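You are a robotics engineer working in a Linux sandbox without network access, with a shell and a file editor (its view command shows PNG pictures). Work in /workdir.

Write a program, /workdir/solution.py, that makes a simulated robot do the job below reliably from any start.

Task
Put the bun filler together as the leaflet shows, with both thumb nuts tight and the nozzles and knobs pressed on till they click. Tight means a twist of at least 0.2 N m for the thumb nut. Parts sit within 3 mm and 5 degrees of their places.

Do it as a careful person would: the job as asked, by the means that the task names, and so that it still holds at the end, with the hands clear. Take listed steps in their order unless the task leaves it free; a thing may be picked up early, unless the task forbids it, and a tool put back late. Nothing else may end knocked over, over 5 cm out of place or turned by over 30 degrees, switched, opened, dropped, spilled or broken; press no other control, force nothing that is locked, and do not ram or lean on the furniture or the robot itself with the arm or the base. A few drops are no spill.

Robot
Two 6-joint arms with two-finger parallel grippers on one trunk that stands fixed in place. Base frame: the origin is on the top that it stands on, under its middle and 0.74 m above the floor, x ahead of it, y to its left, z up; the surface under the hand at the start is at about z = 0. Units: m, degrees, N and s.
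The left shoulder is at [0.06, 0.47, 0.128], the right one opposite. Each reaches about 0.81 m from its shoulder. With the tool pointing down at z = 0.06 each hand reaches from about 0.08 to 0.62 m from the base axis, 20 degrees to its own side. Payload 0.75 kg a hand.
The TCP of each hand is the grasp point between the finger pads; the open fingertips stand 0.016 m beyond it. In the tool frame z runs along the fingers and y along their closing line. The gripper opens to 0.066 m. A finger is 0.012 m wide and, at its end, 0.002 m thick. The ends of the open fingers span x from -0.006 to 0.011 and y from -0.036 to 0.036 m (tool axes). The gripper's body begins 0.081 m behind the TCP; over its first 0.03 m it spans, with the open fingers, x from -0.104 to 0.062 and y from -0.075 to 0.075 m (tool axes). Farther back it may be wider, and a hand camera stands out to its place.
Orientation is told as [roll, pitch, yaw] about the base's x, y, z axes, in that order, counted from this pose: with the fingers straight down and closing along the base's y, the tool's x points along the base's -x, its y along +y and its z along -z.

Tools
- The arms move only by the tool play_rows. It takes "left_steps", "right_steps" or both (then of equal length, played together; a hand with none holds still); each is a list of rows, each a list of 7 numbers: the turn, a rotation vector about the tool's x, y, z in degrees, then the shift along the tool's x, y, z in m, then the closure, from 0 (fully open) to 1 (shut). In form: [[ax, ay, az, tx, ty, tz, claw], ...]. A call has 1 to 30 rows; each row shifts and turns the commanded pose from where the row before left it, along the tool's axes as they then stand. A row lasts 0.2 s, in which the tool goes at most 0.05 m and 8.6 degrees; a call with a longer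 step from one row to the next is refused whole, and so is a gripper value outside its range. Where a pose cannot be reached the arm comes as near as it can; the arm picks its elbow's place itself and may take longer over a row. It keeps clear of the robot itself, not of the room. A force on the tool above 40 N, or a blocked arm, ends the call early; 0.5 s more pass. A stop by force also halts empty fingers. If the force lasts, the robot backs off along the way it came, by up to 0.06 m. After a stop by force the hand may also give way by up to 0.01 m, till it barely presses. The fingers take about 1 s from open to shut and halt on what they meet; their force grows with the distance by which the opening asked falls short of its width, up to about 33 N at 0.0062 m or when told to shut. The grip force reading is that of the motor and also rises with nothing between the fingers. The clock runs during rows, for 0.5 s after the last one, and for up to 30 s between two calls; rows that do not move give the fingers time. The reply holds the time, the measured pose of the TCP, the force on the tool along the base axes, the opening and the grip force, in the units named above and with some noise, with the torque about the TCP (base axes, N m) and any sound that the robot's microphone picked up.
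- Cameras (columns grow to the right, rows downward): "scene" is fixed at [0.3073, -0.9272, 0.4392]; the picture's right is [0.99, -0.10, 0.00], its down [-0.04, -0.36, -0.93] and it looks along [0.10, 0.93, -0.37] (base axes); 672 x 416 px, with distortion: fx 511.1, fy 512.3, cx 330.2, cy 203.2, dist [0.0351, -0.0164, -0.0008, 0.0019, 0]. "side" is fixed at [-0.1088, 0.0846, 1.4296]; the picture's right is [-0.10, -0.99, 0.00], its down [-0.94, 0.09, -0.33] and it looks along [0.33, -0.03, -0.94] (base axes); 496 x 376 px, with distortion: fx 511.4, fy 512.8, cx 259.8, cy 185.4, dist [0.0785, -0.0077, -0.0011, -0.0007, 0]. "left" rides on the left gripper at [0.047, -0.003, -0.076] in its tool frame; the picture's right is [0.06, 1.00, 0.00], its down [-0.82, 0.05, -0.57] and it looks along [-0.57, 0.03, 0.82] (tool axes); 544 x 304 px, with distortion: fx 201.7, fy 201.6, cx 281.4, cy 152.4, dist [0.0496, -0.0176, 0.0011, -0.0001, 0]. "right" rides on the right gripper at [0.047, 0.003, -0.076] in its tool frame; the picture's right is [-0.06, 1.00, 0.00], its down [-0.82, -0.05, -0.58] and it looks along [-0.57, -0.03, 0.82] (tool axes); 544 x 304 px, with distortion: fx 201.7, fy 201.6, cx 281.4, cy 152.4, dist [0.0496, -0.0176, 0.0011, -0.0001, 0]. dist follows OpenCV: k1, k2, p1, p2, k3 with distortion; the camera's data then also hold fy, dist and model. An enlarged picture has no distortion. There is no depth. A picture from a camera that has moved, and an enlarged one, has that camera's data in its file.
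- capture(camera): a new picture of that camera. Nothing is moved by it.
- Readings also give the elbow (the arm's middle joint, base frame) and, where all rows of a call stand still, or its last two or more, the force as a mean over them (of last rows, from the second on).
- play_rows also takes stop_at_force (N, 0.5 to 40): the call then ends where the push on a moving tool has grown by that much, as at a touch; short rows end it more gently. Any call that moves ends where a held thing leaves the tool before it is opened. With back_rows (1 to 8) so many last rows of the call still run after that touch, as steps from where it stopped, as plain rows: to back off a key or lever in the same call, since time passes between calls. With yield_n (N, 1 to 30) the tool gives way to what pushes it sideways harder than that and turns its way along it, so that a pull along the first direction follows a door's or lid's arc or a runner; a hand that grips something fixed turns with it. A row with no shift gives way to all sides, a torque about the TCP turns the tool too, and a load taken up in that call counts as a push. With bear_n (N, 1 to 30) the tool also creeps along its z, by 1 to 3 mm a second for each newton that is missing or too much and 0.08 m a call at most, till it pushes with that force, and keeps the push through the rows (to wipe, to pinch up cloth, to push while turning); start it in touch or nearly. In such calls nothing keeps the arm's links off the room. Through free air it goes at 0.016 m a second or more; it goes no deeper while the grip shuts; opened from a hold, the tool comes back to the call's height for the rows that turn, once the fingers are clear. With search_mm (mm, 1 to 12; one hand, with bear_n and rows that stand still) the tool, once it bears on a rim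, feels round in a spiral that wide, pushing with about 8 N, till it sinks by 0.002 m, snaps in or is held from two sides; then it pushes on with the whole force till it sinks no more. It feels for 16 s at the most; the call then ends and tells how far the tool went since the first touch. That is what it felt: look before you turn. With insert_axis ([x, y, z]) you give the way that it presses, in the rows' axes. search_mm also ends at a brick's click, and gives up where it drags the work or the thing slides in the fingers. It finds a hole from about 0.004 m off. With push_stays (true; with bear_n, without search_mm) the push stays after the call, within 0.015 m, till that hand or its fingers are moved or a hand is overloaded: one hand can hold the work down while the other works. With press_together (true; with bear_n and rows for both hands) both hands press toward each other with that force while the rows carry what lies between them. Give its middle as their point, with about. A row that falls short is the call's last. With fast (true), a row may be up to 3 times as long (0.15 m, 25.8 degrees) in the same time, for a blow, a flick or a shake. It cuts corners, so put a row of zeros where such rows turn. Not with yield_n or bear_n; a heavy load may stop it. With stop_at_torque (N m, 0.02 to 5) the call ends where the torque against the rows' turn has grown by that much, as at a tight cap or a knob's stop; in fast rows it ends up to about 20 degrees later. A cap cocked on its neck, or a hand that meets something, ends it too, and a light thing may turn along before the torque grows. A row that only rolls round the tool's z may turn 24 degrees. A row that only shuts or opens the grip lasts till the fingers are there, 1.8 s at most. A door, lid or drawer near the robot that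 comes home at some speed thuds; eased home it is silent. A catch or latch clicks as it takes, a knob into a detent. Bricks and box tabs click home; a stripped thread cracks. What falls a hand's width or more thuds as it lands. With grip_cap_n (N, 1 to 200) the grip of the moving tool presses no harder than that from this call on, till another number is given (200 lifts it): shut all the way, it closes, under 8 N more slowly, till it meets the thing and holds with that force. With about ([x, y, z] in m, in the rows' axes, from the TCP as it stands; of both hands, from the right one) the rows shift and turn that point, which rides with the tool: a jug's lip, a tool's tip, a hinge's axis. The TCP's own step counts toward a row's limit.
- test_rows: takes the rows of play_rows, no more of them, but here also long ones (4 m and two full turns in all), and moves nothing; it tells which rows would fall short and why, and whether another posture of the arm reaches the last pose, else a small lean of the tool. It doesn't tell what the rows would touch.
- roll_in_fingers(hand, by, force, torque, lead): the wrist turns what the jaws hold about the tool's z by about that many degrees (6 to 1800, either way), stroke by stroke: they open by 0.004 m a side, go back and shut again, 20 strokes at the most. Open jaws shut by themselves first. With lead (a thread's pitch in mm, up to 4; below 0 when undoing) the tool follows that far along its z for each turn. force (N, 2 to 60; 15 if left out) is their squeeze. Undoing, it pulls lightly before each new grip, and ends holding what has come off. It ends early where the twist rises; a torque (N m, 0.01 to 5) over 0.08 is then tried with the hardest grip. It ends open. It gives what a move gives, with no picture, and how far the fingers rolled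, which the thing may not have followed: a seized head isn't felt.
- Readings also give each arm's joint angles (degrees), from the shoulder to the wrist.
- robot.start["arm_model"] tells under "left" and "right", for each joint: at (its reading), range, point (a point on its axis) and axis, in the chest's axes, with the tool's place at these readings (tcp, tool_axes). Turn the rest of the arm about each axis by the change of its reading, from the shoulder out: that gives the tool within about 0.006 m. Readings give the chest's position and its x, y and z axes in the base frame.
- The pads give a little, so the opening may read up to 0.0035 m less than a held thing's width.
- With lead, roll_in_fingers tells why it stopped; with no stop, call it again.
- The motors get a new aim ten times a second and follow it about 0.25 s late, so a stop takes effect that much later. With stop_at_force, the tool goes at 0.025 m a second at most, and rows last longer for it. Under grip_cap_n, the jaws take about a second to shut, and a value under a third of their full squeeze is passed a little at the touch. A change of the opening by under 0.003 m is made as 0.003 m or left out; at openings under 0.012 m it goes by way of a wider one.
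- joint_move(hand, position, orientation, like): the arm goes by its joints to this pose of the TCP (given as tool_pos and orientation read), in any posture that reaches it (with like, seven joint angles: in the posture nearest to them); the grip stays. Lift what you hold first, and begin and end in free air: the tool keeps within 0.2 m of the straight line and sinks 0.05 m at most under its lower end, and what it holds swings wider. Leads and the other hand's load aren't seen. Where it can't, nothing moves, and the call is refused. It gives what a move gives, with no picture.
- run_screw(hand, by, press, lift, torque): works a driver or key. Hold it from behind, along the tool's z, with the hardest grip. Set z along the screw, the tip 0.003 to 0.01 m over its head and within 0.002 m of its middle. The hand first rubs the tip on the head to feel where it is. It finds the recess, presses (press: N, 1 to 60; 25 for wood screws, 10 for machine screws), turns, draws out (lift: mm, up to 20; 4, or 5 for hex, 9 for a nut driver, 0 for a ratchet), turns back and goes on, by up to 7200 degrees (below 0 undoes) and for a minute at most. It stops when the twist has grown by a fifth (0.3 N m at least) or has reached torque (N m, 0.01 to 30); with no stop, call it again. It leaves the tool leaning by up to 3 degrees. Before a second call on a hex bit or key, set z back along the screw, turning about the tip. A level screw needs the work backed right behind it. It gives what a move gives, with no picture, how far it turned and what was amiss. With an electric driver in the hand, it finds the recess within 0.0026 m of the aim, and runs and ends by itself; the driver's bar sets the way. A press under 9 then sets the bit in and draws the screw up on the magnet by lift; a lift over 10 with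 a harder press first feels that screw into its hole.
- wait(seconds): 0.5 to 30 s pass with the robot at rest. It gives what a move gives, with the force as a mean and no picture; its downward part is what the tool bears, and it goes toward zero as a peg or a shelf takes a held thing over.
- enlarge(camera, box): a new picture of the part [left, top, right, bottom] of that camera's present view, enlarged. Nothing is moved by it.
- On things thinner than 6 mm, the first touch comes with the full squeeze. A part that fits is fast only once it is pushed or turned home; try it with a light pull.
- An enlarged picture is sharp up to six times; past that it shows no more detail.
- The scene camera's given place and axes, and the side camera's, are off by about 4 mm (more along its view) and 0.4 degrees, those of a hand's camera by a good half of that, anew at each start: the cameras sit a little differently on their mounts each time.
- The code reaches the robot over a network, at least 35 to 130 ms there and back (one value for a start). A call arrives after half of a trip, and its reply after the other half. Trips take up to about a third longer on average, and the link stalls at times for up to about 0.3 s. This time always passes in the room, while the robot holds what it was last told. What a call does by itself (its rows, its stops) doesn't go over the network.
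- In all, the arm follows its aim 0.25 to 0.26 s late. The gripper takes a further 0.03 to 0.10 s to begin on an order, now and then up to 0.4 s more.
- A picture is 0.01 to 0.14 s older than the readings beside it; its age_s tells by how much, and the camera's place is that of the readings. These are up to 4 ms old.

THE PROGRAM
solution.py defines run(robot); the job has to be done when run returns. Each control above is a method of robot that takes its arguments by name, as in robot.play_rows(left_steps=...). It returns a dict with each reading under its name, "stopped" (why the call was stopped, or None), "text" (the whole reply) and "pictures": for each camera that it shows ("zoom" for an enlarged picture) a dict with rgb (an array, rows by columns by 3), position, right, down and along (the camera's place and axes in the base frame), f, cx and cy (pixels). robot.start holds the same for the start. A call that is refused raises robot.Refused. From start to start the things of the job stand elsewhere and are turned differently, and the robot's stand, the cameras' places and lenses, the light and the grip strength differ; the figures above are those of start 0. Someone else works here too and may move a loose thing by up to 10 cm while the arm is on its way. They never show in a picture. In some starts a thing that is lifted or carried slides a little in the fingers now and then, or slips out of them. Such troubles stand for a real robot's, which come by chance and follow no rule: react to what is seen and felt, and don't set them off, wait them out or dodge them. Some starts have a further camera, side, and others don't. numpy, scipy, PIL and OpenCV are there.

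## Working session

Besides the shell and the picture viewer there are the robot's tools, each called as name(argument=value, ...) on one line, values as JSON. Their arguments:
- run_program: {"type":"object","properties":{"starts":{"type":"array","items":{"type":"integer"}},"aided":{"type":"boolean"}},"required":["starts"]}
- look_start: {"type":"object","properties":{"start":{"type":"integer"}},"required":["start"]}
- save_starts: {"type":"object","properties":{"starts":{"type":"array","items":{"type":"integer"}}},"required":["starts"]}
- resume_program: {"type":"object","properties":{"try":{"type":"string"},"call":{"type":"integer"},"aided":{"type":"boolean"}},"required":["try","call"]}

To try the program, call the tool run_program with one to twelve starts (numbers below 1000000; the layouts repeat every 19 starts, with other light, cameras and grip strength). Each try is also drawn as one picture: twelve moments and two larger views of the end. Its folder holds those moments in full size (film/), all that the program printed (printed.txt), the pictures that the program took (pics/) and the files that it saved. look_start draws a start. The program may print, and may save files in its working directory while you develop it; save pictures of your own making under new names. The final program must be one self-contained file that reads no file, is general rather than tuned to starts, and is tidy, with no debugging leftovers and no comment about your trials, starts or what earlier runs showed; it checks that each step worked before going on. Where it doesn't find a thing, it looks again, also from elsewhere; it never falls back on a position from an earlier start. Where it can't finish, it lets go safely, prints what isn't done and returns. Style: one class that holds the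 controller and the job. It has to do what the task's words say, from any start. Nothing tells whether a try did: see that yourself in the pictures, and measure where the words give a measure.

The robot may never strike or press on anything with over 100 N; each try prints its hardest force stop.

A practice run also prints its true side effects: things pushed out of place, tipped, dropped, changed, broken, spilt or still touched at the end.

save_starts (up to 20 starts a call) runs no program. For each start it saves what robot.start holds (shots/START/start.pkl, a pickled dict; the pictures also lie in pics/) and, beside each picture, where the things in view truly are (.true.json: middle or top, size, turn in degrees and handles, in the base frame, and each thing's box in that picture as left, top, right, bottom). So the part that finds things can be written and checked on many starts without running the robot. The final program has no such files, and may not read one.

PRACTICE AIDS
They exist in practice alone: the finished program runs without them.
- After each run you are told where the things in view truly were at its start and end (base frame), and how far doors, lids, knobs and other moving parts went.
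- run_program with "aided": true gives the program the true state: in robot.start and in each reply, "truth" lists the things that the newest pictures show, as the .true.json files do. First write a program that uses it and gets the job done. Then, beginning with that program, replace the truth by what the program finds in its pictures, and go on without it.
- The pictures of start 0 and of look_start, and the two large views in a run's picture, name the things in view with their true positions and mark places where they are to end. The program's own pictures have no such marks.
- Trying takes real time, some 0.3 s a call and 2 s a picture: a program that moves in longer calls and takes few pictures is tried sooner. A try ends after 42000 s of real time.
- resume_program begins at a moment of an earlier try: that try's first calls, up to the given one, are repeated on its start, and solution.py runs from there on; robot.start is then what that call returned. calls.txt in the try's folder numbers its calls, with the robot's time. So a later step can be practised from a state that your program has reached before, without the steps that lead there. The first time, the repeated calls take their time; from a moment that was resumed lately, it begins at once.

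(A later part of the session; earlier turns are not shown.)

```bash
cd /workdir; cat src/e_looking.py src/f_searching.py
```

```text
    # ------------------------------------------------------------ looking

    def enlarge(self, camera, box):
        return self.robot.enlarge(camera=camera, box=[int(round(edge)) for edge in box])["pictures"]["zoom"]

    def look(self, camera, focus=None, wide=True):
        """A view with a tile of the whole picture and one that just holds the focus points."""
        lens = self.robot.start["pictures"][camera]
        size = np.array(lens["rgb"].shape[1::-1])
        boxes = [(0, 0, *size)] if wide else []
        if focus is not None:
            seen = moved(inverse(self.camera(camera)), focus)
            uv = seen[:, :2] / np.maximum(seen[:, 2:], 0.02) * lens["f"] + (lens["cx"], lens["cy"])
            half = np.clip((uv.max(0) - uv.min(0)) / 2 + 14, (60, 40), size / 2)
            middle = np.clip((uv.max(0) + uv.min(0)) / 2, half, size - half)
            boxes.append((*(middle - half), *(middle + half)))
        tiles = [tile_of(self.enlarge(camera, box), white_of(lens)) for box in boxes]
        fingers = [([FINGER], self.tool(hand) @ T) for hand in HANDS for T in finger_poses(self.opening(hand))]
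        return Record(camera=camera, pose=self.camera(camera), tiles=tiles, bodies=fingers)

    def camera(self, camera):
        if camera in HANDS:
            return self.tool(camera) @ self.arms[camera].mount
        return camera_pose(self.robot.start["pictures"][camera])

    def viewpoints(self, hand, point, distance, tilts=(-20, 0, 15, 30), margin=0.035):
        """Clear postures from which the hand's camera sees the point, just past the fingertips."""
        tilt, turn = (a.ravel() * DEG for a in np.meshgrid(tilts, np.arange(0, 360, 15)))
        sight = self.arms[hand].mount[:3, 3] + distance * np.array([-0.27, 0, 0.96])
        q = joints_for(hand, shift(*point) @ spin(Z, turn) @ spin(Y, -tilt) @ DOWN @ shift(*-sight))
        q = q[(joint_room(q) > 4 * DEG) & (self.misgiving(hand, q) < 3)]
        q = q[self.clearance(hand, q, hand_points(FULL_OPENING)) > margin]
        return q[tool_at(hand, q)[:, Z, 3] > 0.125]

    # ------------------------------------------------------------ calibrating

    def measure_mount(self, hand):
        """Places the hand's camera by where it sees the open fingertips."""
        arm, tool = self.arms[hand], self.tool(hand)
        view = self.look(hand, moved(tool, OPEN_FINGERTIPS[0].edges(None)[0]))
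        view.bodies = []
        found = seek(view, OPEN_FINGERTIPS, tool, doubt(4, 0.2))
        if found.quality > 0.7:
            arm.mount = inverse(found.pose) @ view.pose
        return found.quality > 0.7

    def find_standing(self, views, shapes, stance, corners, turns):
        """The place on the table that most of the views agree on for a big body, or None."""
        votes = []
        for view in views:
            fits = []
            for _, T in sweep(view, shapes, spin(Z, turns) @ stance, grid(*corners, 0.01), 4)[:4]:
                eye = doubt(5, 3 if view.camera in HANDS else 0.4, inverse(T) @ view.pose)
                fits.append(seek(view, shapes, T, eye + doubt((8, 8, 0.1), (0.05, 0.05, 3), inverse(stance))))
            found = max(fits, key=lambda f: f.quality * np.sqrt(f.extent))
            votes.append((found.quality * np.sqrt(found.extent), found.pose @ inverse(stance), found.quality))

        def support(T):
            gaps = [untwist(inverse(T) @ other) for _, other, _ in votes]
            return sum(vote[0] for vote, gap in zip(votes, gaps) if length(gap[:2]) < 0.05 and abs(gap[5]) < 0.2)

        _, T, quality = max(votes, key=lambda vote: support(vote[1]))
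        return on_table(T) if quality > 0.25 else None

    def measure_leaflet(self, view):
        """Corrects the leaflet's place by a calibrated view, if that shows enough of it."""
        spread = doubt((10, 20, 0.5), (0.2, 0.2, 1.5), inverse(LEAFLET_LEAN))
        found = seek(view, LEAFLET_BOARD, self.leaflet @ LEAFLET_LEAN, spread, [(BASE, self.base)])
        if found.quality > 0.7 and found.extent > 25:
            self.leaflet = on_table(found.pose @ inverse(LEAFLET_LEAN))

    def calibrate(self):
        """Finds each arm's joint offsets and camera mount, and the base, from views of the base."""
        spread = np.r_[np.tile(np.r_[np.array([1, 0.7, 0.7, 2.5, 2, 2.5]) * DEG, [0.5 * MM] * 3, [0.3 * DEG] * 3], 2),
                       12 * MM, 12 * MM, 3 * DEG]
        state, covariance, sightings = np.zeros(27), np.diag(spread ** 2), []
        base, mounts = self.base, {hand: self.arms[hand].mount for hand in HANDS}

        def unpack(x, hand):
            own = x[..., 12 * HANDS.index(hand):][..., :12]
            return (own[..., :6], GRIP @ twist(own[..., 6:]) @ inverse(GRIP) @ mounts[hand],
                    base @ shift(x[..., 24], x[..., 25], 0) @ spin(Z, x[..., 26]))

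        def misfit(hand, q, seen):
            offset, mount, where = unpack(np.vstack([state, state + 1e-6 * np.eye(27)]), hand)
            miss = untwist(inverse(tool_at(hand, q + offset) @ mount @ seen) @ where)
            return miss[0], (miss[1:] - miss[0]).T / 1e-6

        for hand in HANDS:
            visited = []
            for number in range(12):
                q = self.calibration_posture(hand, number, visited)
                if q is None:
                    continue
                visited.append(q)
                self.travel(hand, tool_at(hand, q))
                view = self.look(hand, moved(self.base, BASE_FEATURES))
                q = joints_for(hand, self.read_pose(hand))
                rates = misfit(hand, q, inverse(view.pose) @ self.base)[1]
                expected = rates @ covariance @ rates.T + doubt(2, 0.5)
                found = seek(view, BASE, self.base, expected, [b for b in self.bodies() if b[0] is not BASE])
                if found.quality < 0.25 or found.extent < 300:
                    continue
                seen = inverse(view.pose) @ found.pose
                noise = 2 * np.linalg.inv(found.information + np.eye(6)) + doubt(0.4, 0.1, inverse(seen))
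                sightings.append((hand, q, seen, np.linalg.inv(noise)))
                for _ in range(5):
                    information, pull = np.diag(spread ** -2), -state / spread ** 2
                    for *sighting, weight in sightings:
                        miss, rates = misfit(*sighting)
                        weight = weight / (1 + (miss @ weight @ miss / 15 if len(sightings) > 2 else 0))
                        information, pull = information + rates.T @ weight @ rates, pull - rates.T @ weight @ miss
                    covariance = np.linalg.inv(information)
                    state = state + covariance @ pull
                for name, arm in self.arms.items():
                    arm.offset, arm.mount, self.base = unpack(state, name)
                if sum(sighting[0] == hand for sighting in sightings) >= 9:
                    break
            if sum(sighting[0] == hand for sighting in sightings) < 4:
                raise RuntimeError(f"the {hand} camera sees too little of the filler's base")

    def calibration_posture(self, hand, number, visited):
        """A posture that sees the base and is as unlike those visited as can be."""
        aims = moved(self.base, np.array([(0.06, 0, 0.04), (0, 0, 0.05)]))
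        distances = ((0.32, 0.28), (0.26, 0.3), (0.17, 0.21, 0.25))[min(number // 2, 2)]
        q = np.vstack([self.viewpoints(hand, aim, distance) for aim in aims for distance in distances])
        if not len(q):
            return None
        weight = np.array([3, 2, 1.5, 1.5, 1.5, 0.6])
        travel = length((q - self.joints(hand)) * weight)
        novelty = np.min([length((q - other) * weight) for other in visited], 0) if visited else 0
        return q[np.argmax(novelty - 0.3 * travel)]

    def get_bearings(self):
        """Finds the base and the leaflet, from other places too if need be, and calibrates the arms."""
        for hand, arm in self.arms.items():
            arm.offset = np.zeros(6)
            self.set_opening(hand, FULL_OPENING)
            self.measure_mount(hand)
        views = [self.look(hand) for hand in HANDS]
        for hand in HANDS:
            self.move_clear(hand, self.home(hand))
        middle = np.array([(x, y, z) for x in (0.2, 0.75) for y in (-0.35, 0.4) for z in (0, 0.2)])
        views += [self.look(camera, middle, wide=False) for camera in ("scene", "side")
                  if camera in self.robot.start["pictures"]]
        for hand in HANDS * 2:
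            base = self.find_standing(views, BASE, np.eye(4), BASE_PLACES, np.arange(0, 360, 6) * DEG)
            leaflet = self.find_standing(views, LEAFLET_BOARD, LEAFLET_LEAN, LEAFLET_PLACES,
                                         np.arange(-30, 31, 3) * DEG)
            if base is not None and leaflet is not None:
                self.base, self.leaflet = base, leaflet
                self.calibrate()
                self.oriented = True
                return
            place = self.random.uniform((0.22, 0.05, 0.27), (0.3, 0.2, 0.31)) * (1, np.sign(SHOULDER[hand][Y]), 1)
            self.travel(hand, shift(*place) @ spin(Y, -10 * DEG) @ DOWN)
            views.append(self.look(hand))
        raise RuntimeError("the filler's base or the leaflet is not to be seen")

    # ------------------------------------------------------------ searching

    def lacks(self, kind):
        """Whether fewer parts of that kind are accounted for than the leaflet needs."""
        return sum(thing.kind is kind for thing in self.things) < sum(step.kind is kind for step in STEPS)

    def missing(self):
        return [kind for kind in KINDS.values() if self.lacks(kind)]

    def lose(self, thing, where, reason):
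        self.things = [other for other in self.things if other is not thing]
        self.last_seen = where[:2, 3]
        raise RuntimeError(f"the {thing.kind.name} {reason}")

    def resting_spots(self, step):
        """Points on the table and on the filler's deck."""
        spots = grid(*TABLE, step)
        on_deck = BASE[0].distance(moved(inverse(self.base), spots + (0, 0, 0.02))) < 0
        spots[on_deck, Z] = DECK * MM
        return spots

    def overlooked(self, hand, q, points):
        """How well, from 0 to 1, the hand's camera sees each point from this posture."""
        tool = tool_at(hand, q)
        camera = tool @ self.arms[hand].mount
        seen, rays = moved(inverse(camera), points), camera[:3, 3] - points
        good = np.clip((0.6 - length(rays)) / 0.22, 0, 1) * np.clip((unit(rays)[:, Z] - 0.5) / 0.25, 0, 1)
        good *= (np.abs(seen[:, :2]) < seen[:, 2:] * (1.15, 0.62)).all(1)
        fingers = [([FINGER], tool @ T) for T in finger_poses(FULL_OPENING)]
        good[good > 0] *= in_sight(camera[:3, 3], points[good > 0], fingers + self.bodies(self.things))
        return cv2.blur(good[None], (3, 1))[0] * good

    def search(self, looks=18):
        """Looks over the table, first where a part was last seen, until no part is missing."""
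        cells = self.resting_spots(0.025) + (0, 0, 0.01)
        cells = cells[self.gaps(cells, self.things) > 5 * MM]
        middle, spread = (np.mean(TABLE, 0), 0.5) if self.last_seen is None else (self.last_seen, 0.11)
        wish = 0.01 + np.exp(-(length(cells[:, :2] - middle) / spread) ** 2)
        aims = grid((0.1, -0.39), (0.65, 0.45), 0.13) + (*self.random.uniform(-0.02, 0.02, 2), 0)
        options = [(hand, q) for hand in HANDS for aim in aims
                   for q in self.viewpoints(hand, aim, 0.3, (-15, 5, 25))[::3]]
        sights = np.array([self.overlooked(hand, q, cells) for hand, q in options])
        for _ in range(looks):
            if not self.missing():
                break
            best = np.argmax(sights @ wish / [8 + np.abs(q - self.joints(hand)).max() for hand, q in options])
            hand, q = options[best]
            wish, sights[best] = wish * (1 - 0.85 * sights[best]), 0
            self.travel(hand, tool_at(hand, q))
            self.set_opening(hand, FULL_OPENING)
            view = self.look(hand)
            self.measure_leaflet(view)
            self.spot(view)
        self.last_seen = None
        corners = [moved(T, shape.box) for shapes, T in self.bodies() if shapes is not STANDS for shape in shapes]
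        self.area = ConvexHull(np.vstack(corners)[:, :2] if self.area is None
                               else np.vstack([np.vstack(corners)[:, :2], self.area.points[self.area.vertices]]))

    def spot(self, view):
        """Takes a closer look at everything in a wide view that may be a missing part."""
        spots = self.resting_spots(0.004)
        rays = view.pose[:3, 3] - spots
        spots = spots[(length(rays) < 0.58) & (unit(rays)[:, Z] > 0.5)]
        colours = {kind.colour for kind in self.missing()}
        options = [guess for kind in KINDS.values() if kind.colour in colours
                   for guess in guesses(view, kind, spots, view.bodies + self.bodies())
                   if guess.score > 0.3 and colour_share(view, kind, guess.pose) > 0.4]
        unlikely = 0.15 if self.last_seen is None else 0.04
        options.sort(key=lambda guess: unlikely * (guess.stance > 0) - guess.score)
        for guess in options[:]:
            if not self.missing() or guess.score < 0.42 + unlikely * (guess.stance > 0):
                break
            if any(guess is other for other in options) and self.may_stand(view, guess.kind, guess.pose):
                rivals = [other for other in options if length(other.middle - guess.middle) < 0.025]
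                options = [other for other in options if length(other.middle - guess.middle) >= 0.025]
                self.identify(view.camera, {(other.kind.name, other.stance): other for other in rivals[::-1]}.values())

    def may_stand(self, view, kind, T):
        """Whether a part at T would be clear of all that is known, and mostly in sight."""
        points = moved(T, kind.skin[::len(kind.skin) // 60 + 1])
        return (np.percentile(self.gaps(points), 15) > -3 * MM and self.gaps(middle_of(kind, T)[None])[0] > 3 * MM
                and in_sight(view.pose[:3, 3], points, view.bodies + self.bodies()).mean() > 0.65)

    def identify(self, camera, rivals):
        """Notes the part that an enlarged picture shows best, if it shows any of the rivals well."""
        rivals = sorted(rivals, key=lambda guess: -guess.score)[:6]
        view = self.look(camera, np.vstack([moved(guess.pose, guess.kind.frame) for guess in rivals]), False)
        fits = [(guess, self.examine(view, guess.kind, guess.pose, 4, self.bodies())) for guess in rivals]
        guess, found = max(fits, key=lambda o: o[1].quality * o[1].extent ** 0.15 * (0.87 if o[0].stance else 1))
        unlikely = guess.stance > 0 or on_filler(guess.kind, found.pose)
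        needed = 0.51 if unlikely else 0.41 if guess.kind.colour == "grey" else 0.46
        if found.quality > needed and self.lacks(guess.kind) and self.may_stand(view, guess.kind, found.pose):
            self.things.append(Record(kind=guess.kind, pose=at_rest(guess.kind, found.pose), state="loose"))

    @staticmethod
    def examine(view, kind, T, millimetres, bodies):
        """Fits a resting part; the quality counts its colour as well as its outline."""
        found = seek(view, kind.shapes, T, table_doubt(kind, T, millimetres), bodies)
        found.quality *= min(colour_share(view, kind, found.pose, bodies) / 0.65, 1)
        return found
```

```bash
cd /workdir; cat src/g_planning.py
```

```text
    # ------------------------------------------------------------ choosing grasps
    #
    # A site is a pose of the part, with the heights that it is lifted through there.  A hold is a
    # hand and the angle between that hand and the part's axis; it stays the same during a move.

    @staticmethod
    def site(kind, place, heights=(0, 0.025), care=1.0, askew=False):
        turns = spin(Z, np.arange(0, 360, 15 if kind.turned else 180) * DEG)
        skews = np.arange(len(SKEWS) if askew else 1)
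        tools = (place @ turns @ kind.skews[skews, None]).reshape(-1, 1, 4, 4) @ kind.holds
        tilt, slant = np.arctan2(-tools[..., Z, X], -tools[..., Z, Z]) / DEG, np.abs(tools[..., Z, Y])
        usable = (tilt > -43) & (tilt < 53) & (slant < (0.3 if askew else 0.1))
        awkward = np.maximum(2 * np.abs(SKEWS[skews]).repeat(len(turns))[:, None], 15 * slant * askew)[usable]
        ways = lift(np.array(heights))
        costs = np.full((2, *usable.shape), np.inf)
        for cost, hand in zip(costs, HANDS):
            q = joints_for(hand, ways[:, None] @ tools[usable])
            strain = care * (stretch(q).max(0) + (np.where(tilt[usable] < 0, 1.5, 1) * (tilt[usable] - 3) / 22) ** 2)
            strain += np.maximum(8 - joint_room(q).min(0) / DEG, 0) ** 2 / 25 + (np.abs(q[..., 5]).max(0) / 2.4) ** 4
            cost[usable] = np.where(joint_room(q).min(0) > 1 * DEG, 1 + strain + awkward, np.inf)
        foot = moved(place, kind.skin)[:, Z].min()
        return Record(place=place, tools=tools, ways=ways, costs=costs, checked={}, table=foot if foot < 0.01 else 0)

    def best_grasp(self, thing, site, hold):
        """The cost and the tool pose of the best way to have that hold at that site."""
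        side, lean = divmod(hold, len(thing.kind.holds))
        costs, hand = site.costs[side, :, lean], HANDS[side]
        points = hand_points(min(thing.kind.width + 0.012, FULL_OPENING))
        best = np.inf, None
        for turn in np.argsort(costs):
            if costs[turn] >= best[0]:
                break
            tools = site.ways @ site.tools[turn, lean]
            q = joints_for(hand, tools)
            gap = self.clearance(hand, q, points, [thing]).min()
            if gap > -3 * MM and moved(tools[0], points)[:, Z].min() > site.table + 0.8 * MM:
                cost = costs[turn] + (max(0.014 - gap, 0) / 0.007) ** 2 + (max(0.004 - gap, 0) / 0.0012) ** 2
                cost += self.misgiving(hand, q).max()
                best = min(best, (cost, site.tools[turn, lean]), key=lambda option: option[0])
        return best

    def easiest_move(self, thing, site, leans=None):
        """The best way to get the fingers round a part at a site, with any of these leans."""
        count, least = len(thing.kind.holds), site.costs.min(1).ravel()
        best = Record(cost=np.inf)
        for hold in np.argsort(least):
            if least[hold] < best.cost and (leans is None or hold % count in leans):
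                cost, take = self.best_grasp(thing, site, hold)
                if cost < best.cost:
                    best = Record(thing=thing, cost=cost, hand=HANDS[hold // count], hold=hold, take=take)
        return best

    def rolling_grasp(self, nut, seat):
        """The hand and the tool pose in which a mere roll of the wrist turns a nut best, and its swing each way."""
        tilts = grid((-18, -18), (19, 19), 3) * DEG
        tools = seat @ lift(nut.kind.grip) @ twist(np.c_[0 * tilts, tilts]) @ DOWN @ lift(-GRIP[Z, 3])
        options = []
        for hand in HANDS:
            q, above = joints_for(hand, lift(np.array([[0], [0.04]])) @ tools) * (1, 1, 1, 1, 1, 0)
            strain = 2 * stretch(q) + (length(tilts) / (11 * DEG)) ** 2
            options += [(strain[i], hand, q[i]) for i in np.flatnonzero(joint_room([q, above]).min(0) > 1 * DEG)]
        rolls, points, best = np.arange(-160, 161, 4) * DEG, hand_points(NUT_OPENING), (np.inf, None, None, None)
        for strain, hand, q in sorted(options, key=lambda option: option[0]):
            if strain + 1 > best[0]:
                break
            postures = q + np.outer(rolls, np.eye(6)[5])
            free = np.abs(tool_at(hand, postures)[:, Z, Y]) < np.sin(8 * DEG)
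            free[free] = self.clearance(hand, postures[free], points, [nut]) > 2 * MM
            room = distance_transform_edt(np.r_[False, free, False])[1:-1].clip(max=16) - 1
            middle = np.argmax(room - 0.1 * np.abs(rolls))
            cost = strain + 15 / max(room[middle], 1) + self.misgiving(hand, postures[middle])
            if room[middle] > 1 and cost < best[0]:
                best = cost, hand, tool_at(hand, postures[middle]), 4 * DEG * room[middle]
        if best[1] is None:
            raise RuntimeError("there is no room to turn the thumb nut")
        return best[1:]

    def free_places(self, thing, stance, count=14):
        """Poses, well spread over the table, where the thing could be put down with room around it."""
        kind = thing.kind
        turns = np.arange(0, 360 if kind.turned else 180, 30) if stance[Z, Z] ** 2 < 0.9 or not kind.turned else [0]
        spots = grid((0.13, -0.4), (0.5, 0.41), 0.025)
        spots = spots[self.outside(spots) < -0.01]
        places = pose(place=spots)[:, None] @ spin(Z, np.array(turns) * DEG) @ stance
        outline = kind.skin[::len(kind.skin) // 40]
        room = self.gaps(moved(places, outline), [thing], 0.06).min(-1)
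        merit = np.minimum(room.max(1), 0.05) - 0.1 * length(spots - (0.26, 0, 0))
        found = []
        for _ in range(count):
            best = merit.argmax()
            found += list(places[best, room[best] > max(0.016, min(room[best].max() - 0.01, 0.035))])
            merit[length(spots - spots[best]) < 0.07] = -np.inf
        return found

    def seat_site(self, step):
        heights = np.linspace(0, step.over + 0.022, 4)
        return self.site(step.kind, self.base @ step.seat, heights, 2 if step.finish == "click" else 1.5)

    def resting_site(self, thing, askew=False):
        return self.site(thing.kind, thing.pose, (0, 0.025, 0.05), askew=askew)

    def plan(self, thing, step):
        """The first move on the cheapest way to the seat, straight or by way of the table."""
        kind = thing.kind
        sites = [self.resting_site(thing), self.seat_site(step)]
        best = self.cheapest_way(thing, sites)
        if best is None or best.cost > 6.5:
            sites[0] = self.resting_site(thing, askew=True)
            nearness = kind.stances[:, Z, Z] - thing.pose[Z, Z]
            sites += [self.site(kind, place) for stance in kind.stances[nearness > -0.1]
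                      for place in self.free_places(thing, stance)]
            best = self.cheapest_way(thing, sites)
        return best

    def cheapest_way(self, thing, sites):
        count = len(sites)
        costs = np.array([site.costs.min(1).ravel() for site in sites])
        while True:
            for number, site in enumerate(sites):
                for hold, (cost, _) in site.checked.items():
                    costs[number, hold] = cost
            graph = np.zeros((count + costs.shape[1],) * 2)
            graph[:count, count:] = np.where(np.isfinite(costs), costs, 0)
            total, after = dijkstra(graph, directed=False, indices=1, return_predecessors=True)
            if not np.isfinite(total[0]):
                return None
            way = [0]
            while way[-1] != 1:
                way.append(after[way[-1]])
            links = [(sites[min(pair)], max(pair) - count) for pair in zip(way, way[1:])]
            if all(hold in site.checked for site, hold in links):
                (source, hold), (target, _) = links[:2]
                return Record(thing=thing, cost=total[0], hand=HANDS[hold // len(thing.kind.holds)], hold=hold,
                              take=source.checked[hold][1], put=target.checked[hold][1],
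                              place=None if target is sites[1] else target.place)
            for site, hold in links:
                if hold not in site.checked:
                    site.checked[hold] = self.best_grasp(thing, site, hold)
```

```bash
cd /workdir; cat src/h_handling.py
```

```text
    # ------------------------------------------------------------ measuring parts

    def locate(self, hand, thing, millimetres):
        """Looks at a loose thing and corrects its pose."""
        corners = moved(thing.pose, thing.kind.frame)
        view = self.look(hand, np.vstack([corners + millimetres * MM, corners - millimetres * MM]), wide=False)
        found = self.examine(view, thing.kind, thing.pose, millimetres, self.bodies([thing]))
        if found.quality < 0.3:
            self.lose(thing, thing.pose, "is not where it was")
        thing.pose = at_rest(thing.kind, found.pose)

    def measure_hold(self, hand, view=None):
        """Corrects where the held part sits in the fingers."""
        self.check_hold(hand)
        arm, expected = self.arms[hand], self.held_pose(hand)
        kind, pads, bodies = arm.held.kind, inverse(arm.hold) @ GRIP, self.bodies()
        view = view or self.look(hand, moved(expected, kind.frame), wide=False)
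        found = fit(view, kind.shapes, expected, doubt((1.2, 0.5, 1.2), (0.7, 2, 0.7), pads), bodies)
        slid = seek(view, kind.shapes, expected, doubt((3, 0.5, 4), (1, 7, 1), pads), bodies)
        found = slid if slid.quality > found.quality + 0.06 else found
        if found.quality > 0.3:
            arm.hold = inverse(self.tool(hand)) @ found.pose

    def seated(self):
        return [thing for thing in self.things if thing.state == "seated"]

    def measure_filler(self, hand, view, near):
        """The filler's pose as this view has it, measured best near that pose on the filler."""
        arm = self.arms[hand]
        filler = BASE + [placed(thing.kind.shapes[0], thing.pose) for thing in self.seated()]
        bodies = [(thing.kind.shapes, thing.pose) for thing in self.things if thing.state == "loose"]
        bodies += [(arm.held.kind.shapes, self.held_pose(hand))] if arm.held else []
        found = seek(view, filler, self.base, doubt(2, 0.4, near), bodies)
        if found.quality < 0.3:
            shifted = seek(view, filler, self.base, doubt((8, 8, 2), (0.4, 0.4, 2), near), bodies)
            found = shifted if shifted.quality > found.quality + 0.08 else found
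        if found.quality < 0.2:
            self.oriented = False
            raise RuntimeError("the filler's base is not where it was")
        slip = untwist(inverse(self.base @ near) @ found.pose @ near) * (0.5, 0.5, 0, 0, 0, 0.5)
        self.base = self.base @ near @ twist(slip) @ inverse(near)
        return found.pose

    def measure_seat(self, hand, step, view):
        """Where the step's seat is, from the filler as it stands and from the parts that lead there."""
        arm, seated, filler = self.arms[hand], self.seated(), self.measure_filler(hand, view, step.seat)
        held = [(arm.held.kind.shapes, self.held_pose(hand))] if arm.held else []
        seat, tops = pose(place=(filler @ step.seat)[:3, 3]) @ spin(Z, heading(filler)), []
        for mate in seated:
            if mate.kind.name == step.mate and length((mate.pose - step.seat)[:2, 3]) < 0.03:
                bodies = [(thing.kind.shapes, filler @ thing.pose) for thing in seated if thing is not mate]
                seen = fit(view, mate.kind.shapes, filler @ mate.pose, doubt((0.7, 0.7, 0.2), 0.5), bodies + held)
                tops.append((inverse(seat) @ seen.pose @ lift(mate.kind.height))[:2, 3])
        if tops:
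            turn = np.arctan((tops[1] - tops[0])[Y] / (tops[1] - tops[0])[X]) if len(tops) == 2 else 0
            seat = seat @ shift(*np.mean(tops, 0), 0) @ spin(Z, turn)
        return seat

    def line_up(self, hand, step):
        """Measures the held part and its seat in one picture; gives the seat."""
        corners = step.kind.frame * (1.2, 1.2, 1)
        mouth = moved(self.base @ step.seat @ lift(step.gate), step.kind.shapes[0].box * (1.2, 1.2, 0))
        view = self.look(hand, np.vstack([moved(self.held_pose(hand), corners), mouth]))
        self.measure_hold(hand, view)
        return self.measure_seat(hand, step, view)

    def placement(self, hand, thing, step):
        """Looks at a released part from aside; gives its pose against its seat."""
        kind, seat = thing.kind, self.base @ step.seat
        middle, bodies = middle_of(kind, seat), self.bodies([thing])
        reach = length(kind.shapes[0].box[0] - kind.shapes[0].box[-1]) / 2
        postures = np.vstack([self.viewpoints(hand, middle, distance + reach, (0, 15, 30), 0.025)
                              for distance in (0.13, 0.18)])

        def merit(q):
            tool = tool_at(hand, q)
            view = Record(pose=tool @ self.arms[hand].mount,
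                          bodies=[([FINGER], tool @ T) for T in finger_poses(FULL_OPENING)])
            ray = view.pose[:3, 3] - middle
            return (outline(view, kind.shapes, seat, bodies)[2].sum() * length(ray[:2]) / length(ray) ** 2
                    / (2 + np.abs(q - self.joints(hand)).max()))

        if len(postures):
            self.travel(hand, tool_at(hand, max(postures[::len(postures) // 40 + 1], key=merit)))
            self.set_opening(hand, FULL_OPENING)
        view = self.look(hand, moved(seat, kind.frame * 1.3))
        thing.state, thing.pose = "loose", seat
        filler = self.measure_filler(hand, view, step.seat)
        seat = filler @ step.seat
        bodies = [(BASE, filler)] + [(other.kind.shapes, filler @ other.pose) for other in self.seated()]
        found = fit(view, kind.shapes, seat, doubt((0.5, 0.5, 1.5), (1, 1, 0.5)), bodies)
        raised = seek(view, kind.shapes, seat @ lift(4 * MM), doubt((1, 1, 5), (3, 3, 1)), bodies)
        found = raised if raised.quality > found.quality + 0.06 else found
        if found.quality * min(colour_share(view, kind, found.pose, bodies) / 0.65, 1) < 0.3:
            self.seat_empty = True
            self.lose(thing, seat, "is not at its seat")
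        error, sight = inverse(seat) @ found.pose, unit((inverse(seat) @ view.pose)[:3, 3] - (0, 0, kind.height / 2))
        depth = middle_of(kind, error)[:2] @ sight[:2] / max(sight[:2] @ sight[:2], 0.3)
        return shift(*-sight * np.clip(depth, -6 * MM, 6 * MM)) @ error

    # ------------------------------------------------------------ taking and leaving parts

    def check_hold(self, hand):
        arm = self.arms[hand]
        thing, opening = arm.held, self.opening(hand) + 1.3 * MM
        if opening < max(thing.kind.width - 4.5 * MM, 3 * MM) or "left the tool" in (self.reply["stopped"] or ""):
            arm.held = None
            self.lose(thing, self.tool(hand), "is not between the fingers")

    def reach_for(self, hand, thing, tool, opening):
        """Brings the open fingers round a part, looking at it twice on the way; gives the tool pose."""
        grasp = inverse(thing.pose) @ tool
        top = moved(thing.pose, thing.kind.skin)[:, Z].max() - (tool @ GRIP)[Z, 3]
        self.set_opening(hand, opening)
        self.travel(hand, self.above(hand, tool, top + 0.04))
        self.locate(hand, thing, 6)
        self.settle(hand, lift(top + 0.009) @ thing.pose @ grasp, (2, 3), 3)
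        self.locate(hand, thing, 1.5)
        self.settle(hand, thing.pose @ grasp, (1.8, 1.3))
        return thing.pose @ grasp

    def pick_up(self, move):
        hand, thing, kind, arm = move.hand, move.thing, move.thing.kind, self.arms[move.hand]
        self.reach_for(hand, thing, move.take, kind.width + 0.013)
        self.set_opening(hand, 0, 2)
        hold = inverse(self.tool(hand)) @ thing.pose @ lift(kind.grip)
        righting = Rotation.from_rotvec(np.cross(hold[:3, Z], unit(hold[:3, Z] * (1, 0, 1)))).as_matrix()
        arm.hold = pose(righting @ hold[:3, :3], hold[:3, 3] * (1, 0, 1)) @ lift(-kind.grip)
        arm.held, arm.move, thing.state = thing, move, "held"
        self.check_hold(hand)
        if self.opening(hand) > kind.width + 3 * MM:
            self.release(hand, thing.pose)
            self.lose(thing, thing.pose, "is not what the fingers closed on")
        self.withdraw(hand)
        self.measure_hold(hand)

    def withdraw(self, hand):
        """Lifts the tool straight up, until what it holds is free of the filler."""
        arm, rise = self.arms[hand], 0.025
        for step in STEPS if arm.held else ():
            place = (inverse(self.base @ step.seat) @ self.held_pose(hand))[:3, 3]
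            if step.kind is arm.held.kind and length(place[:2]) < 0.012:
                rise = max(step.over + 0.015 - place[Z], 0.01)
        self.drive(hand, self.raised(hand, self.tool(hand), self.tool(hand)[Z, 3] + rise), 0.4)

    def holding_at(self, hand, place):
        """The tool pose that has the held part at place, turned as nearly as may be as planned."""
        arm = self.arms[hand]
        turn = heading(inverse(place) @ arm.move.put @ arm.hold)
        if not arm.held.kind.turned:
            turn = np.round(turn / np.pi) * np.pi
        return place @ spin(Z, turn) @ inverse(arm.hold)

    def height(self, hand, place):
        return self.held_pose(hand)[Z, 3] - place[Z, 3]

    def release(self, hand, place):
        """Opens the fingers and lifts them clear of the part."""
        arm = self.arms[hand]
        thing, top = arm.held, moved(self.held_pose(hand), arm.held.kind.skin)[:, Z].max()
        thing.state, thing.pose, arm.held = "loose", place, None
        self.set_opening(hand, thing.kind.width + 0.011, 2)
        self.glide(hand, lift(top + 0.02 - (self.tool(hand) @ GRIP)[Z, 3]) @ self.tool(hand))

    def put_down(self, move):
        hand = move.hand
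        self.travel(hand, lift(0.02) @ self.holding_at(hand, move.place))
        self.measure_hold(hand)
        self.glide(hand, lift(-2.5 * MM) @ self.holding_at(hand, move.place), 0.2, free=False)
        self.release(hand, at_rest(move.thing.kind, self.held_pose(hand)))

    def set_aside(self, hand):
        """Puts the held part on a free place of the table."""
        move = self.arms[hand].move
        thing = move.thing
        for stance in sorted(thing.kind.stances, key=lambda T: -T[Z, Z]):
            options = [(*self.best_grasp(thing, self.site(thing.kind, place), move.hold), place)
                       for place in self.free_places(thing, stance, 8)]
            cost, put, place = min(options, key=lambda option: option[0], default=(np.inf, None, None))
            if np.isfinite(cost):
                move.put, move.place = put, place
                return self.put_down(move)
        move.put, move.place = move.take, thing.pose
        self.put_down(move)

    # ------------------------------------------------------------ fitting parts

    def bear(self, hand, target, force):
        """Pushes down from that pose with about so many newtons."""
        ramp = np.linspace(0, force, int(force / 5) + 2)[1:]
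        self.follow(hand, [joints_for(hand, target)] * len(ramp), push=ramp, rest=2)

    def press(self, hand, target, force):
        """Pushes ever harder, up to that force or a click, and eases off again."""
        for push in np.linspace(6, force, int(force / 3.1)):
            if self.clicked or not self.follow(hand, [joints_for(hand, target)], push):
                break
        self.follow(hand, [joints_for(hand, target)] * 2, push=0.5)

    def stir(self, hand, target, radius):
        """Rubs the held part round a small circle while it bears lightly on what stops it."""
        angle = np.arange(1, 13) * np.pi / 3
        radii = radius * np.minimum(np.arange(12)[::-1] / 3, 1)
        circle = shift(radii * np.cos(angle), radii * np.sin(angle), 0) @ target
        self.follow(hand, joints_for(hand, circle), push=1)

    def sink(self, hand, seat, bottom, forces):
        """Lowers the held part to a height over its seat.  False if something holds it up."""
        home, floor = self.holding_at(hand, seat), bottom + 2.5 * MM
        for _ in range(30):
            if self.clicked or self.height(hand, seat) < floor:
                return True
            goal = max(self.height(hand, seat) - 0.01, bottom - 2 * MM)
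            self.glide(hand, lift(goal) @ home, 0.25, free=False)
            stuck = self.height(hand, seat)
            if stuck > max(goal + 3 * MM, floor):
                self.stir(hand, lift(max(stuck - 5 * MM, bottom - 2 * MM)) @ home, 1.5 * MM)
                for force in (*forces, None):
                    if self.clicked or self.height(hand, seat) < max(stuck - 2.5 * MM, floor):
                        break
                    if force is None:
                        return False
                    self.bear(hand, lift(stuck - MM) @ home, force)
        return False

    def insert(self, hand, step):
        """Works the held part down onto its seat, or to the start of its thread; gives the seat."""
        kind = step.kind
        bottom = {"set": 0, "click": CATCH_HEIGHT, "screw": THREAD_LENGTH}[step.finish]
        self.travel(hand, lift(step.over + 0.022) @ self.holding_at(hand, self.base @ step.seat))
        seat = self.line_up(hand, step)
        if step.over > step.gate:
            self.settle(hand, lift(step.over + 6 * MM) @ self.holding_at(hand, seat), (1.8, 3), 3)
        for attempt in range(12):
            if not self.grip_is_sound(hand):
                raise RuntimeError(f"the {kind.name} has shifted too far in the fingers")
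            dx, dy, turn = self.random.normal(size=3) * min(attempt // 2, 3) * 0.4
            aim = seat @ shift(dx * MM, dy * MM, 0) @ spin(Z, 0 if kind.turned else turn * DEG)
            if self.height(hand, seat) > step.gate:
                self.settle(hand, lift(step.gate + 4 * MM) @ self.holding_at(hand, aim), (1.2, 2.5))
            forces = (6,) if kind.top is None or bottom else (9, 15, 21)[:2 + (attempt > 0)]
            if not self.sink(hand, aim, bottom, forces):
                stuck = self.height(hand, seat)
                clear = step.gate + 0.012 if stuck > step.gate - 5 * MM else stuck + 5 * MM
                self.glide(hand, lift(clear) @ self.holding_at(hand, seat), free=False)
                seat = self.line_up(hand, step)
                continue
            if step.finish != "screw":
                force = 28 if step.finish == "click" else 6 if kind.top is None else 16
                self.press(hand, self.holding_at(hand, aim), force)
            return seat
        raise RuntimeError(f"the {kind.name} does not go in")

    def grip_is_sound(self, hand):
        """Whether the held part still sits in the fingers nearly as it was taken."""
        arm = self.arms[hand]
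        kind = arm.held.kind
        planned = inverse(kind.holds[arm.move.hold % len(kind.holds)]) @ lift(kind.grip)
        actual = arm.hold @ lift(kind.grip)
        return length((planned - actual)[:3, 3]) < 0.012 and planned[:3, Z] @ actual[:3, Z] > np.cos(20 * DEG)

    def press_top(self, thing, step, force):
        """Presses on a released part with the fingertips."""
        kind, site = thing.kind, self.seat_site(step)
        move = self.easiest_move(thing, site, np.argsort(kind.holds[:, Z, Z])[:17])
        if not np.isfinite(move.cost):
            raise RuntimeError(f"the {kind.name} cannot be reached from above")
        hand, (opening, height) = move.hand, kind.top
        touch = inverse(site.place) @ lift(height + 4 * MM - kind.grip) @ move.take
        proud = thing.pose[Z, 3] - site.place[Z, 3]
        self.set_opening(hand, opening)
        self.travel(hand, self.above(hand, site.place @ touch, kind.height - height + proud + 0.025))
        seat = self.measure_seat(hand, step, self.look(hand, moved(thing.pose, kind.frame * 1.5)))
        self.settle(hand, lift(kind.height - height + proud + 7 * MM) @ seat @ touch, (1.3, 2.5), 4)
        self.glide(hand, seat @ touch, 0.25, free=False)
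        self.press(hand, seat @ touch, force)
        self.glide(hand, lift(kind.height - height + 0.03) @ seat @ touch)

    def tighten(self, nut, step):
        """Runs a nut down its stud, stroke by stroke.  True once it has twice withstood a firm twist.

        Only the short strokes near the thread's end count: in a long one a finger may meet the hopper, and the
        pads would ride off a tight nut.  They slip on it with a twist that rises and falls along its ribs, so the
        strokes end at different angles.  None ends by a torque stop, after which the wrist would swing back.
        """
        seat = self.base @ step.seat
        hand, home, swing = self.rolling_grasp(nut, seat)
        height = np.clip(nut.pose[Z, 3] - seat[Z, 3], 0, THREAD_LENGTH + MM)
        nut.pose = at_rest(nut.kind, lift(height) @ seat)
        home = self.reach_for(hand, nut, home @ shift(-1.5 * MM, 0, 0), NUT_OPENING)
        home = lift(height + seat[Z, 3] - nut.pose[Z, 3]) @ home
        left, ahead, firm = height, 0, 0
        while firm < 2 and left > -4 * MM:
            short = left < LAST_TURNS
            back = min(swing, 25 * DEG) if short else swing
            self.roll(hand, -ahead - back)
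            start, ahead = home @ spin(Z, -back), back * self.random.uniform(-0.2, 0.75) if short else back
            if length(self.miss(hand, start) * (1, 1, 0.7)) > 3 * MM:
                self.settle(hand, start, (1.5, 2.5), 4)
            self.set_opening(hand, 0)
            if abs(self.opening(hand) - nut.kind.width) > 5 * MM:
                raise RuntimeError("the fingers miss the thumb nut")
            if left > max(height - 0.3 * MM, 0.7 * THREAD_LENGTH):
                self.follow(hand, [self.joints(hand)], push=2)
            self.roll(hand, back + ahead)
            loaded = self.wrist_torque(hand)
            self.set_opening(hand, NUT_OPENING)
            left -= THREAD_PITCH * (back + ahead) / (2 * np.pi)
            if self.wrist_torque(hand) - loaded > TIGHT:
                firm, left = firm + short, min(left, LAST_TURNS)
        self.roll(hand, -ahead)
        self.glide(hand, self.above(hand, self.tool(hand), 0.035))
        return firm == 2

    # ------------------------------------------------------------ the job

    def make_room(self):
        """Moves those parts to a free place that the growing filler would hem in before their turn."""
        for thing in list(self.things):
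            site, present = self.resting_site(thing, askew=True), self.things
            turn = max(number for number, step in enumerate(STEPS) if step.kind is thing.kind)
            move = self.easiest_move(thing, site)
            self.things = present + [Record(kind=step.kind, pose=step.seat, state="seated") for step in STEPS[:turn]]
            later, self.things = self.easiest_move(thing, site), present
            if later.cost > max(move.cost + 2, 8):
                self.pick_up(move)
                self.set_aside(move.hand)

    def fetch(self, step):
        """Gets a part for the step into a hand that can take it to its seat."""
        if self.lacks(step.kind):
            self.search()
        for _ in range(4):
            loose = [thing for thing in self.things if thing.kind is step.kind and thing.state == "loose"]
            in_the_way = [thing for thing in loose if on_filler(thing.kind, thing.pose)]
            moves = [move for thing in in_the_way or loose for move in [self.plan(thing, step)] if move]
            if not loose:
                raise RuntimeError(f"no {step.kind.name} is to be seen")
            if not moves:
                self.lose(loose[0], loose[0].pose, "cannot be reached where it was seen")
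            move = min(moves, key=lambda option: option.cost)
            self.pick_up(move)
            if move.place is not None:
                self.put_down(move)
            elif self.grip_is_sound(move.hand):
                return
            else:
                self.set_aside(move.hand)
        raise RuntimeError(f"the {step.kind.name} cannot be brought into a good grip")

    def left_at_seat(self, step):
        """A nut that sits on the step's stud, or a part that was lost over the seat and so may stand there."""
        seat = self.base @ step.seat
        for thing in self.things:
            if thing.state == "loose" and thing.kind is step.kind and step.finish == "screw":
                if length((thing.pose - seat)[:3, 3]) < THREAD_LENGTH + 3 * MM:
                    return thing
        if self.seat_empty or self.last_seen is None or length(self.last_seen - seat[:2, 3]) > 0.03:
            return None
        self.last_seen = None
        self.things.append(Record(kind=step.kind, pose=seat, state="loose"))
        return self.things[-1]

    def carry_out(self, step):
        """Fits one part and makes sure that it is home: by sight, and by its click or its twist."""
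        if not self.oriented:
            self.get_bearings()
        thing, tight = self.left_at_seat(step), False
        if thing is None:
            self.fetch(step)
            thing, self.clicked, self.seat_empty = self.arms[self.hand].held, False, False
            self.release(self.hand, self.insert(self.hand, step))
        for force in (24, 28, 31, None):
            error = self.placement(self.hand, thing, step)
            thing.pose = at_rest(thing.kind, self.base @ step.seat @ error)
            miss = middle_of(thing.kind, error) - middle_of(thing.kind, np.eye(4))
            upright, slack = error[Z, Z] > np.cos(4.2 * DEG), 2 * MM * self.clicked
            home = upright and length(miss[:2]) < 2.5 * MM + slack and miss[Z] < 2.2 * MM + slack
            viewpoint = self.hand, self.joints(self.hand)
            if home and {"set": True, "click": self.clicked, "screw": tight}[step.finish]:
                thing.state, thing.pose, self.seat_empty = "seated", step.seat, True
                return
            if force and step.finish == "screw" and miss[Z] < THREAD_LENGTH + 3 * MM:
                tight = self.tighten(thing, step)
            elif force and thing.kind.top is not None and miss[Z] < step.gate and (upright or force < 25):
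                self.press_top(thing, step, force)
            else:
                raise RuntimeError(f"the {thing.kind.name} is not home")
            self.mishaps.append(viewpoint)

    def let_go(self):
        """Gets both hands empty and up."""
        for hand, arm in self.arms.items():
            if not arm.held:
                self.set_opening(hand, min(self.opening(hand) + 0.008, FULL_OPENING))
            if arm.held or self.tool(hand)[Z, 3] < 0.18:
                self.withdraw(hand)
            if arm.held:
                self.set_aside(hand)

    def persist(self, action, *arguments):
        """Tries an action until it works, putting things right after each setback."""
        self.mishaps = []
        for attempt in range(ATTEMPTS):
            try:
                if attempt:
                    self.let_go()
                action(*arguments)
                return True
            except (RuntimeError, ValueError, self.robot.Refused) as setback:
                print("Setback:", setback)
                self.mishaps += [(self.hand, self.joints(self.hand))] if self.hand else []
        return False

    def work(self):
        done = 0
        if self.persist(self.get_bearings) and self.persist(self.search):
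            self.persist(self.make_room)
            while done < len(STEPS) and self.persist(self.carry_out, STEPS[done]):
                done += 1
        self.persist(self.park)
        left = [step.kind.name for step in STEPS[done:]]
        print("Not fitted: " + ", ".join(left) if left else "The bun filler is put together.")

    def park(self):
        self.let_go()
        for hand in HANDS:
            self.move_clear(hand, self.home(hand))


def run(robot):
    BunFillerAssembler(robot).work()
```

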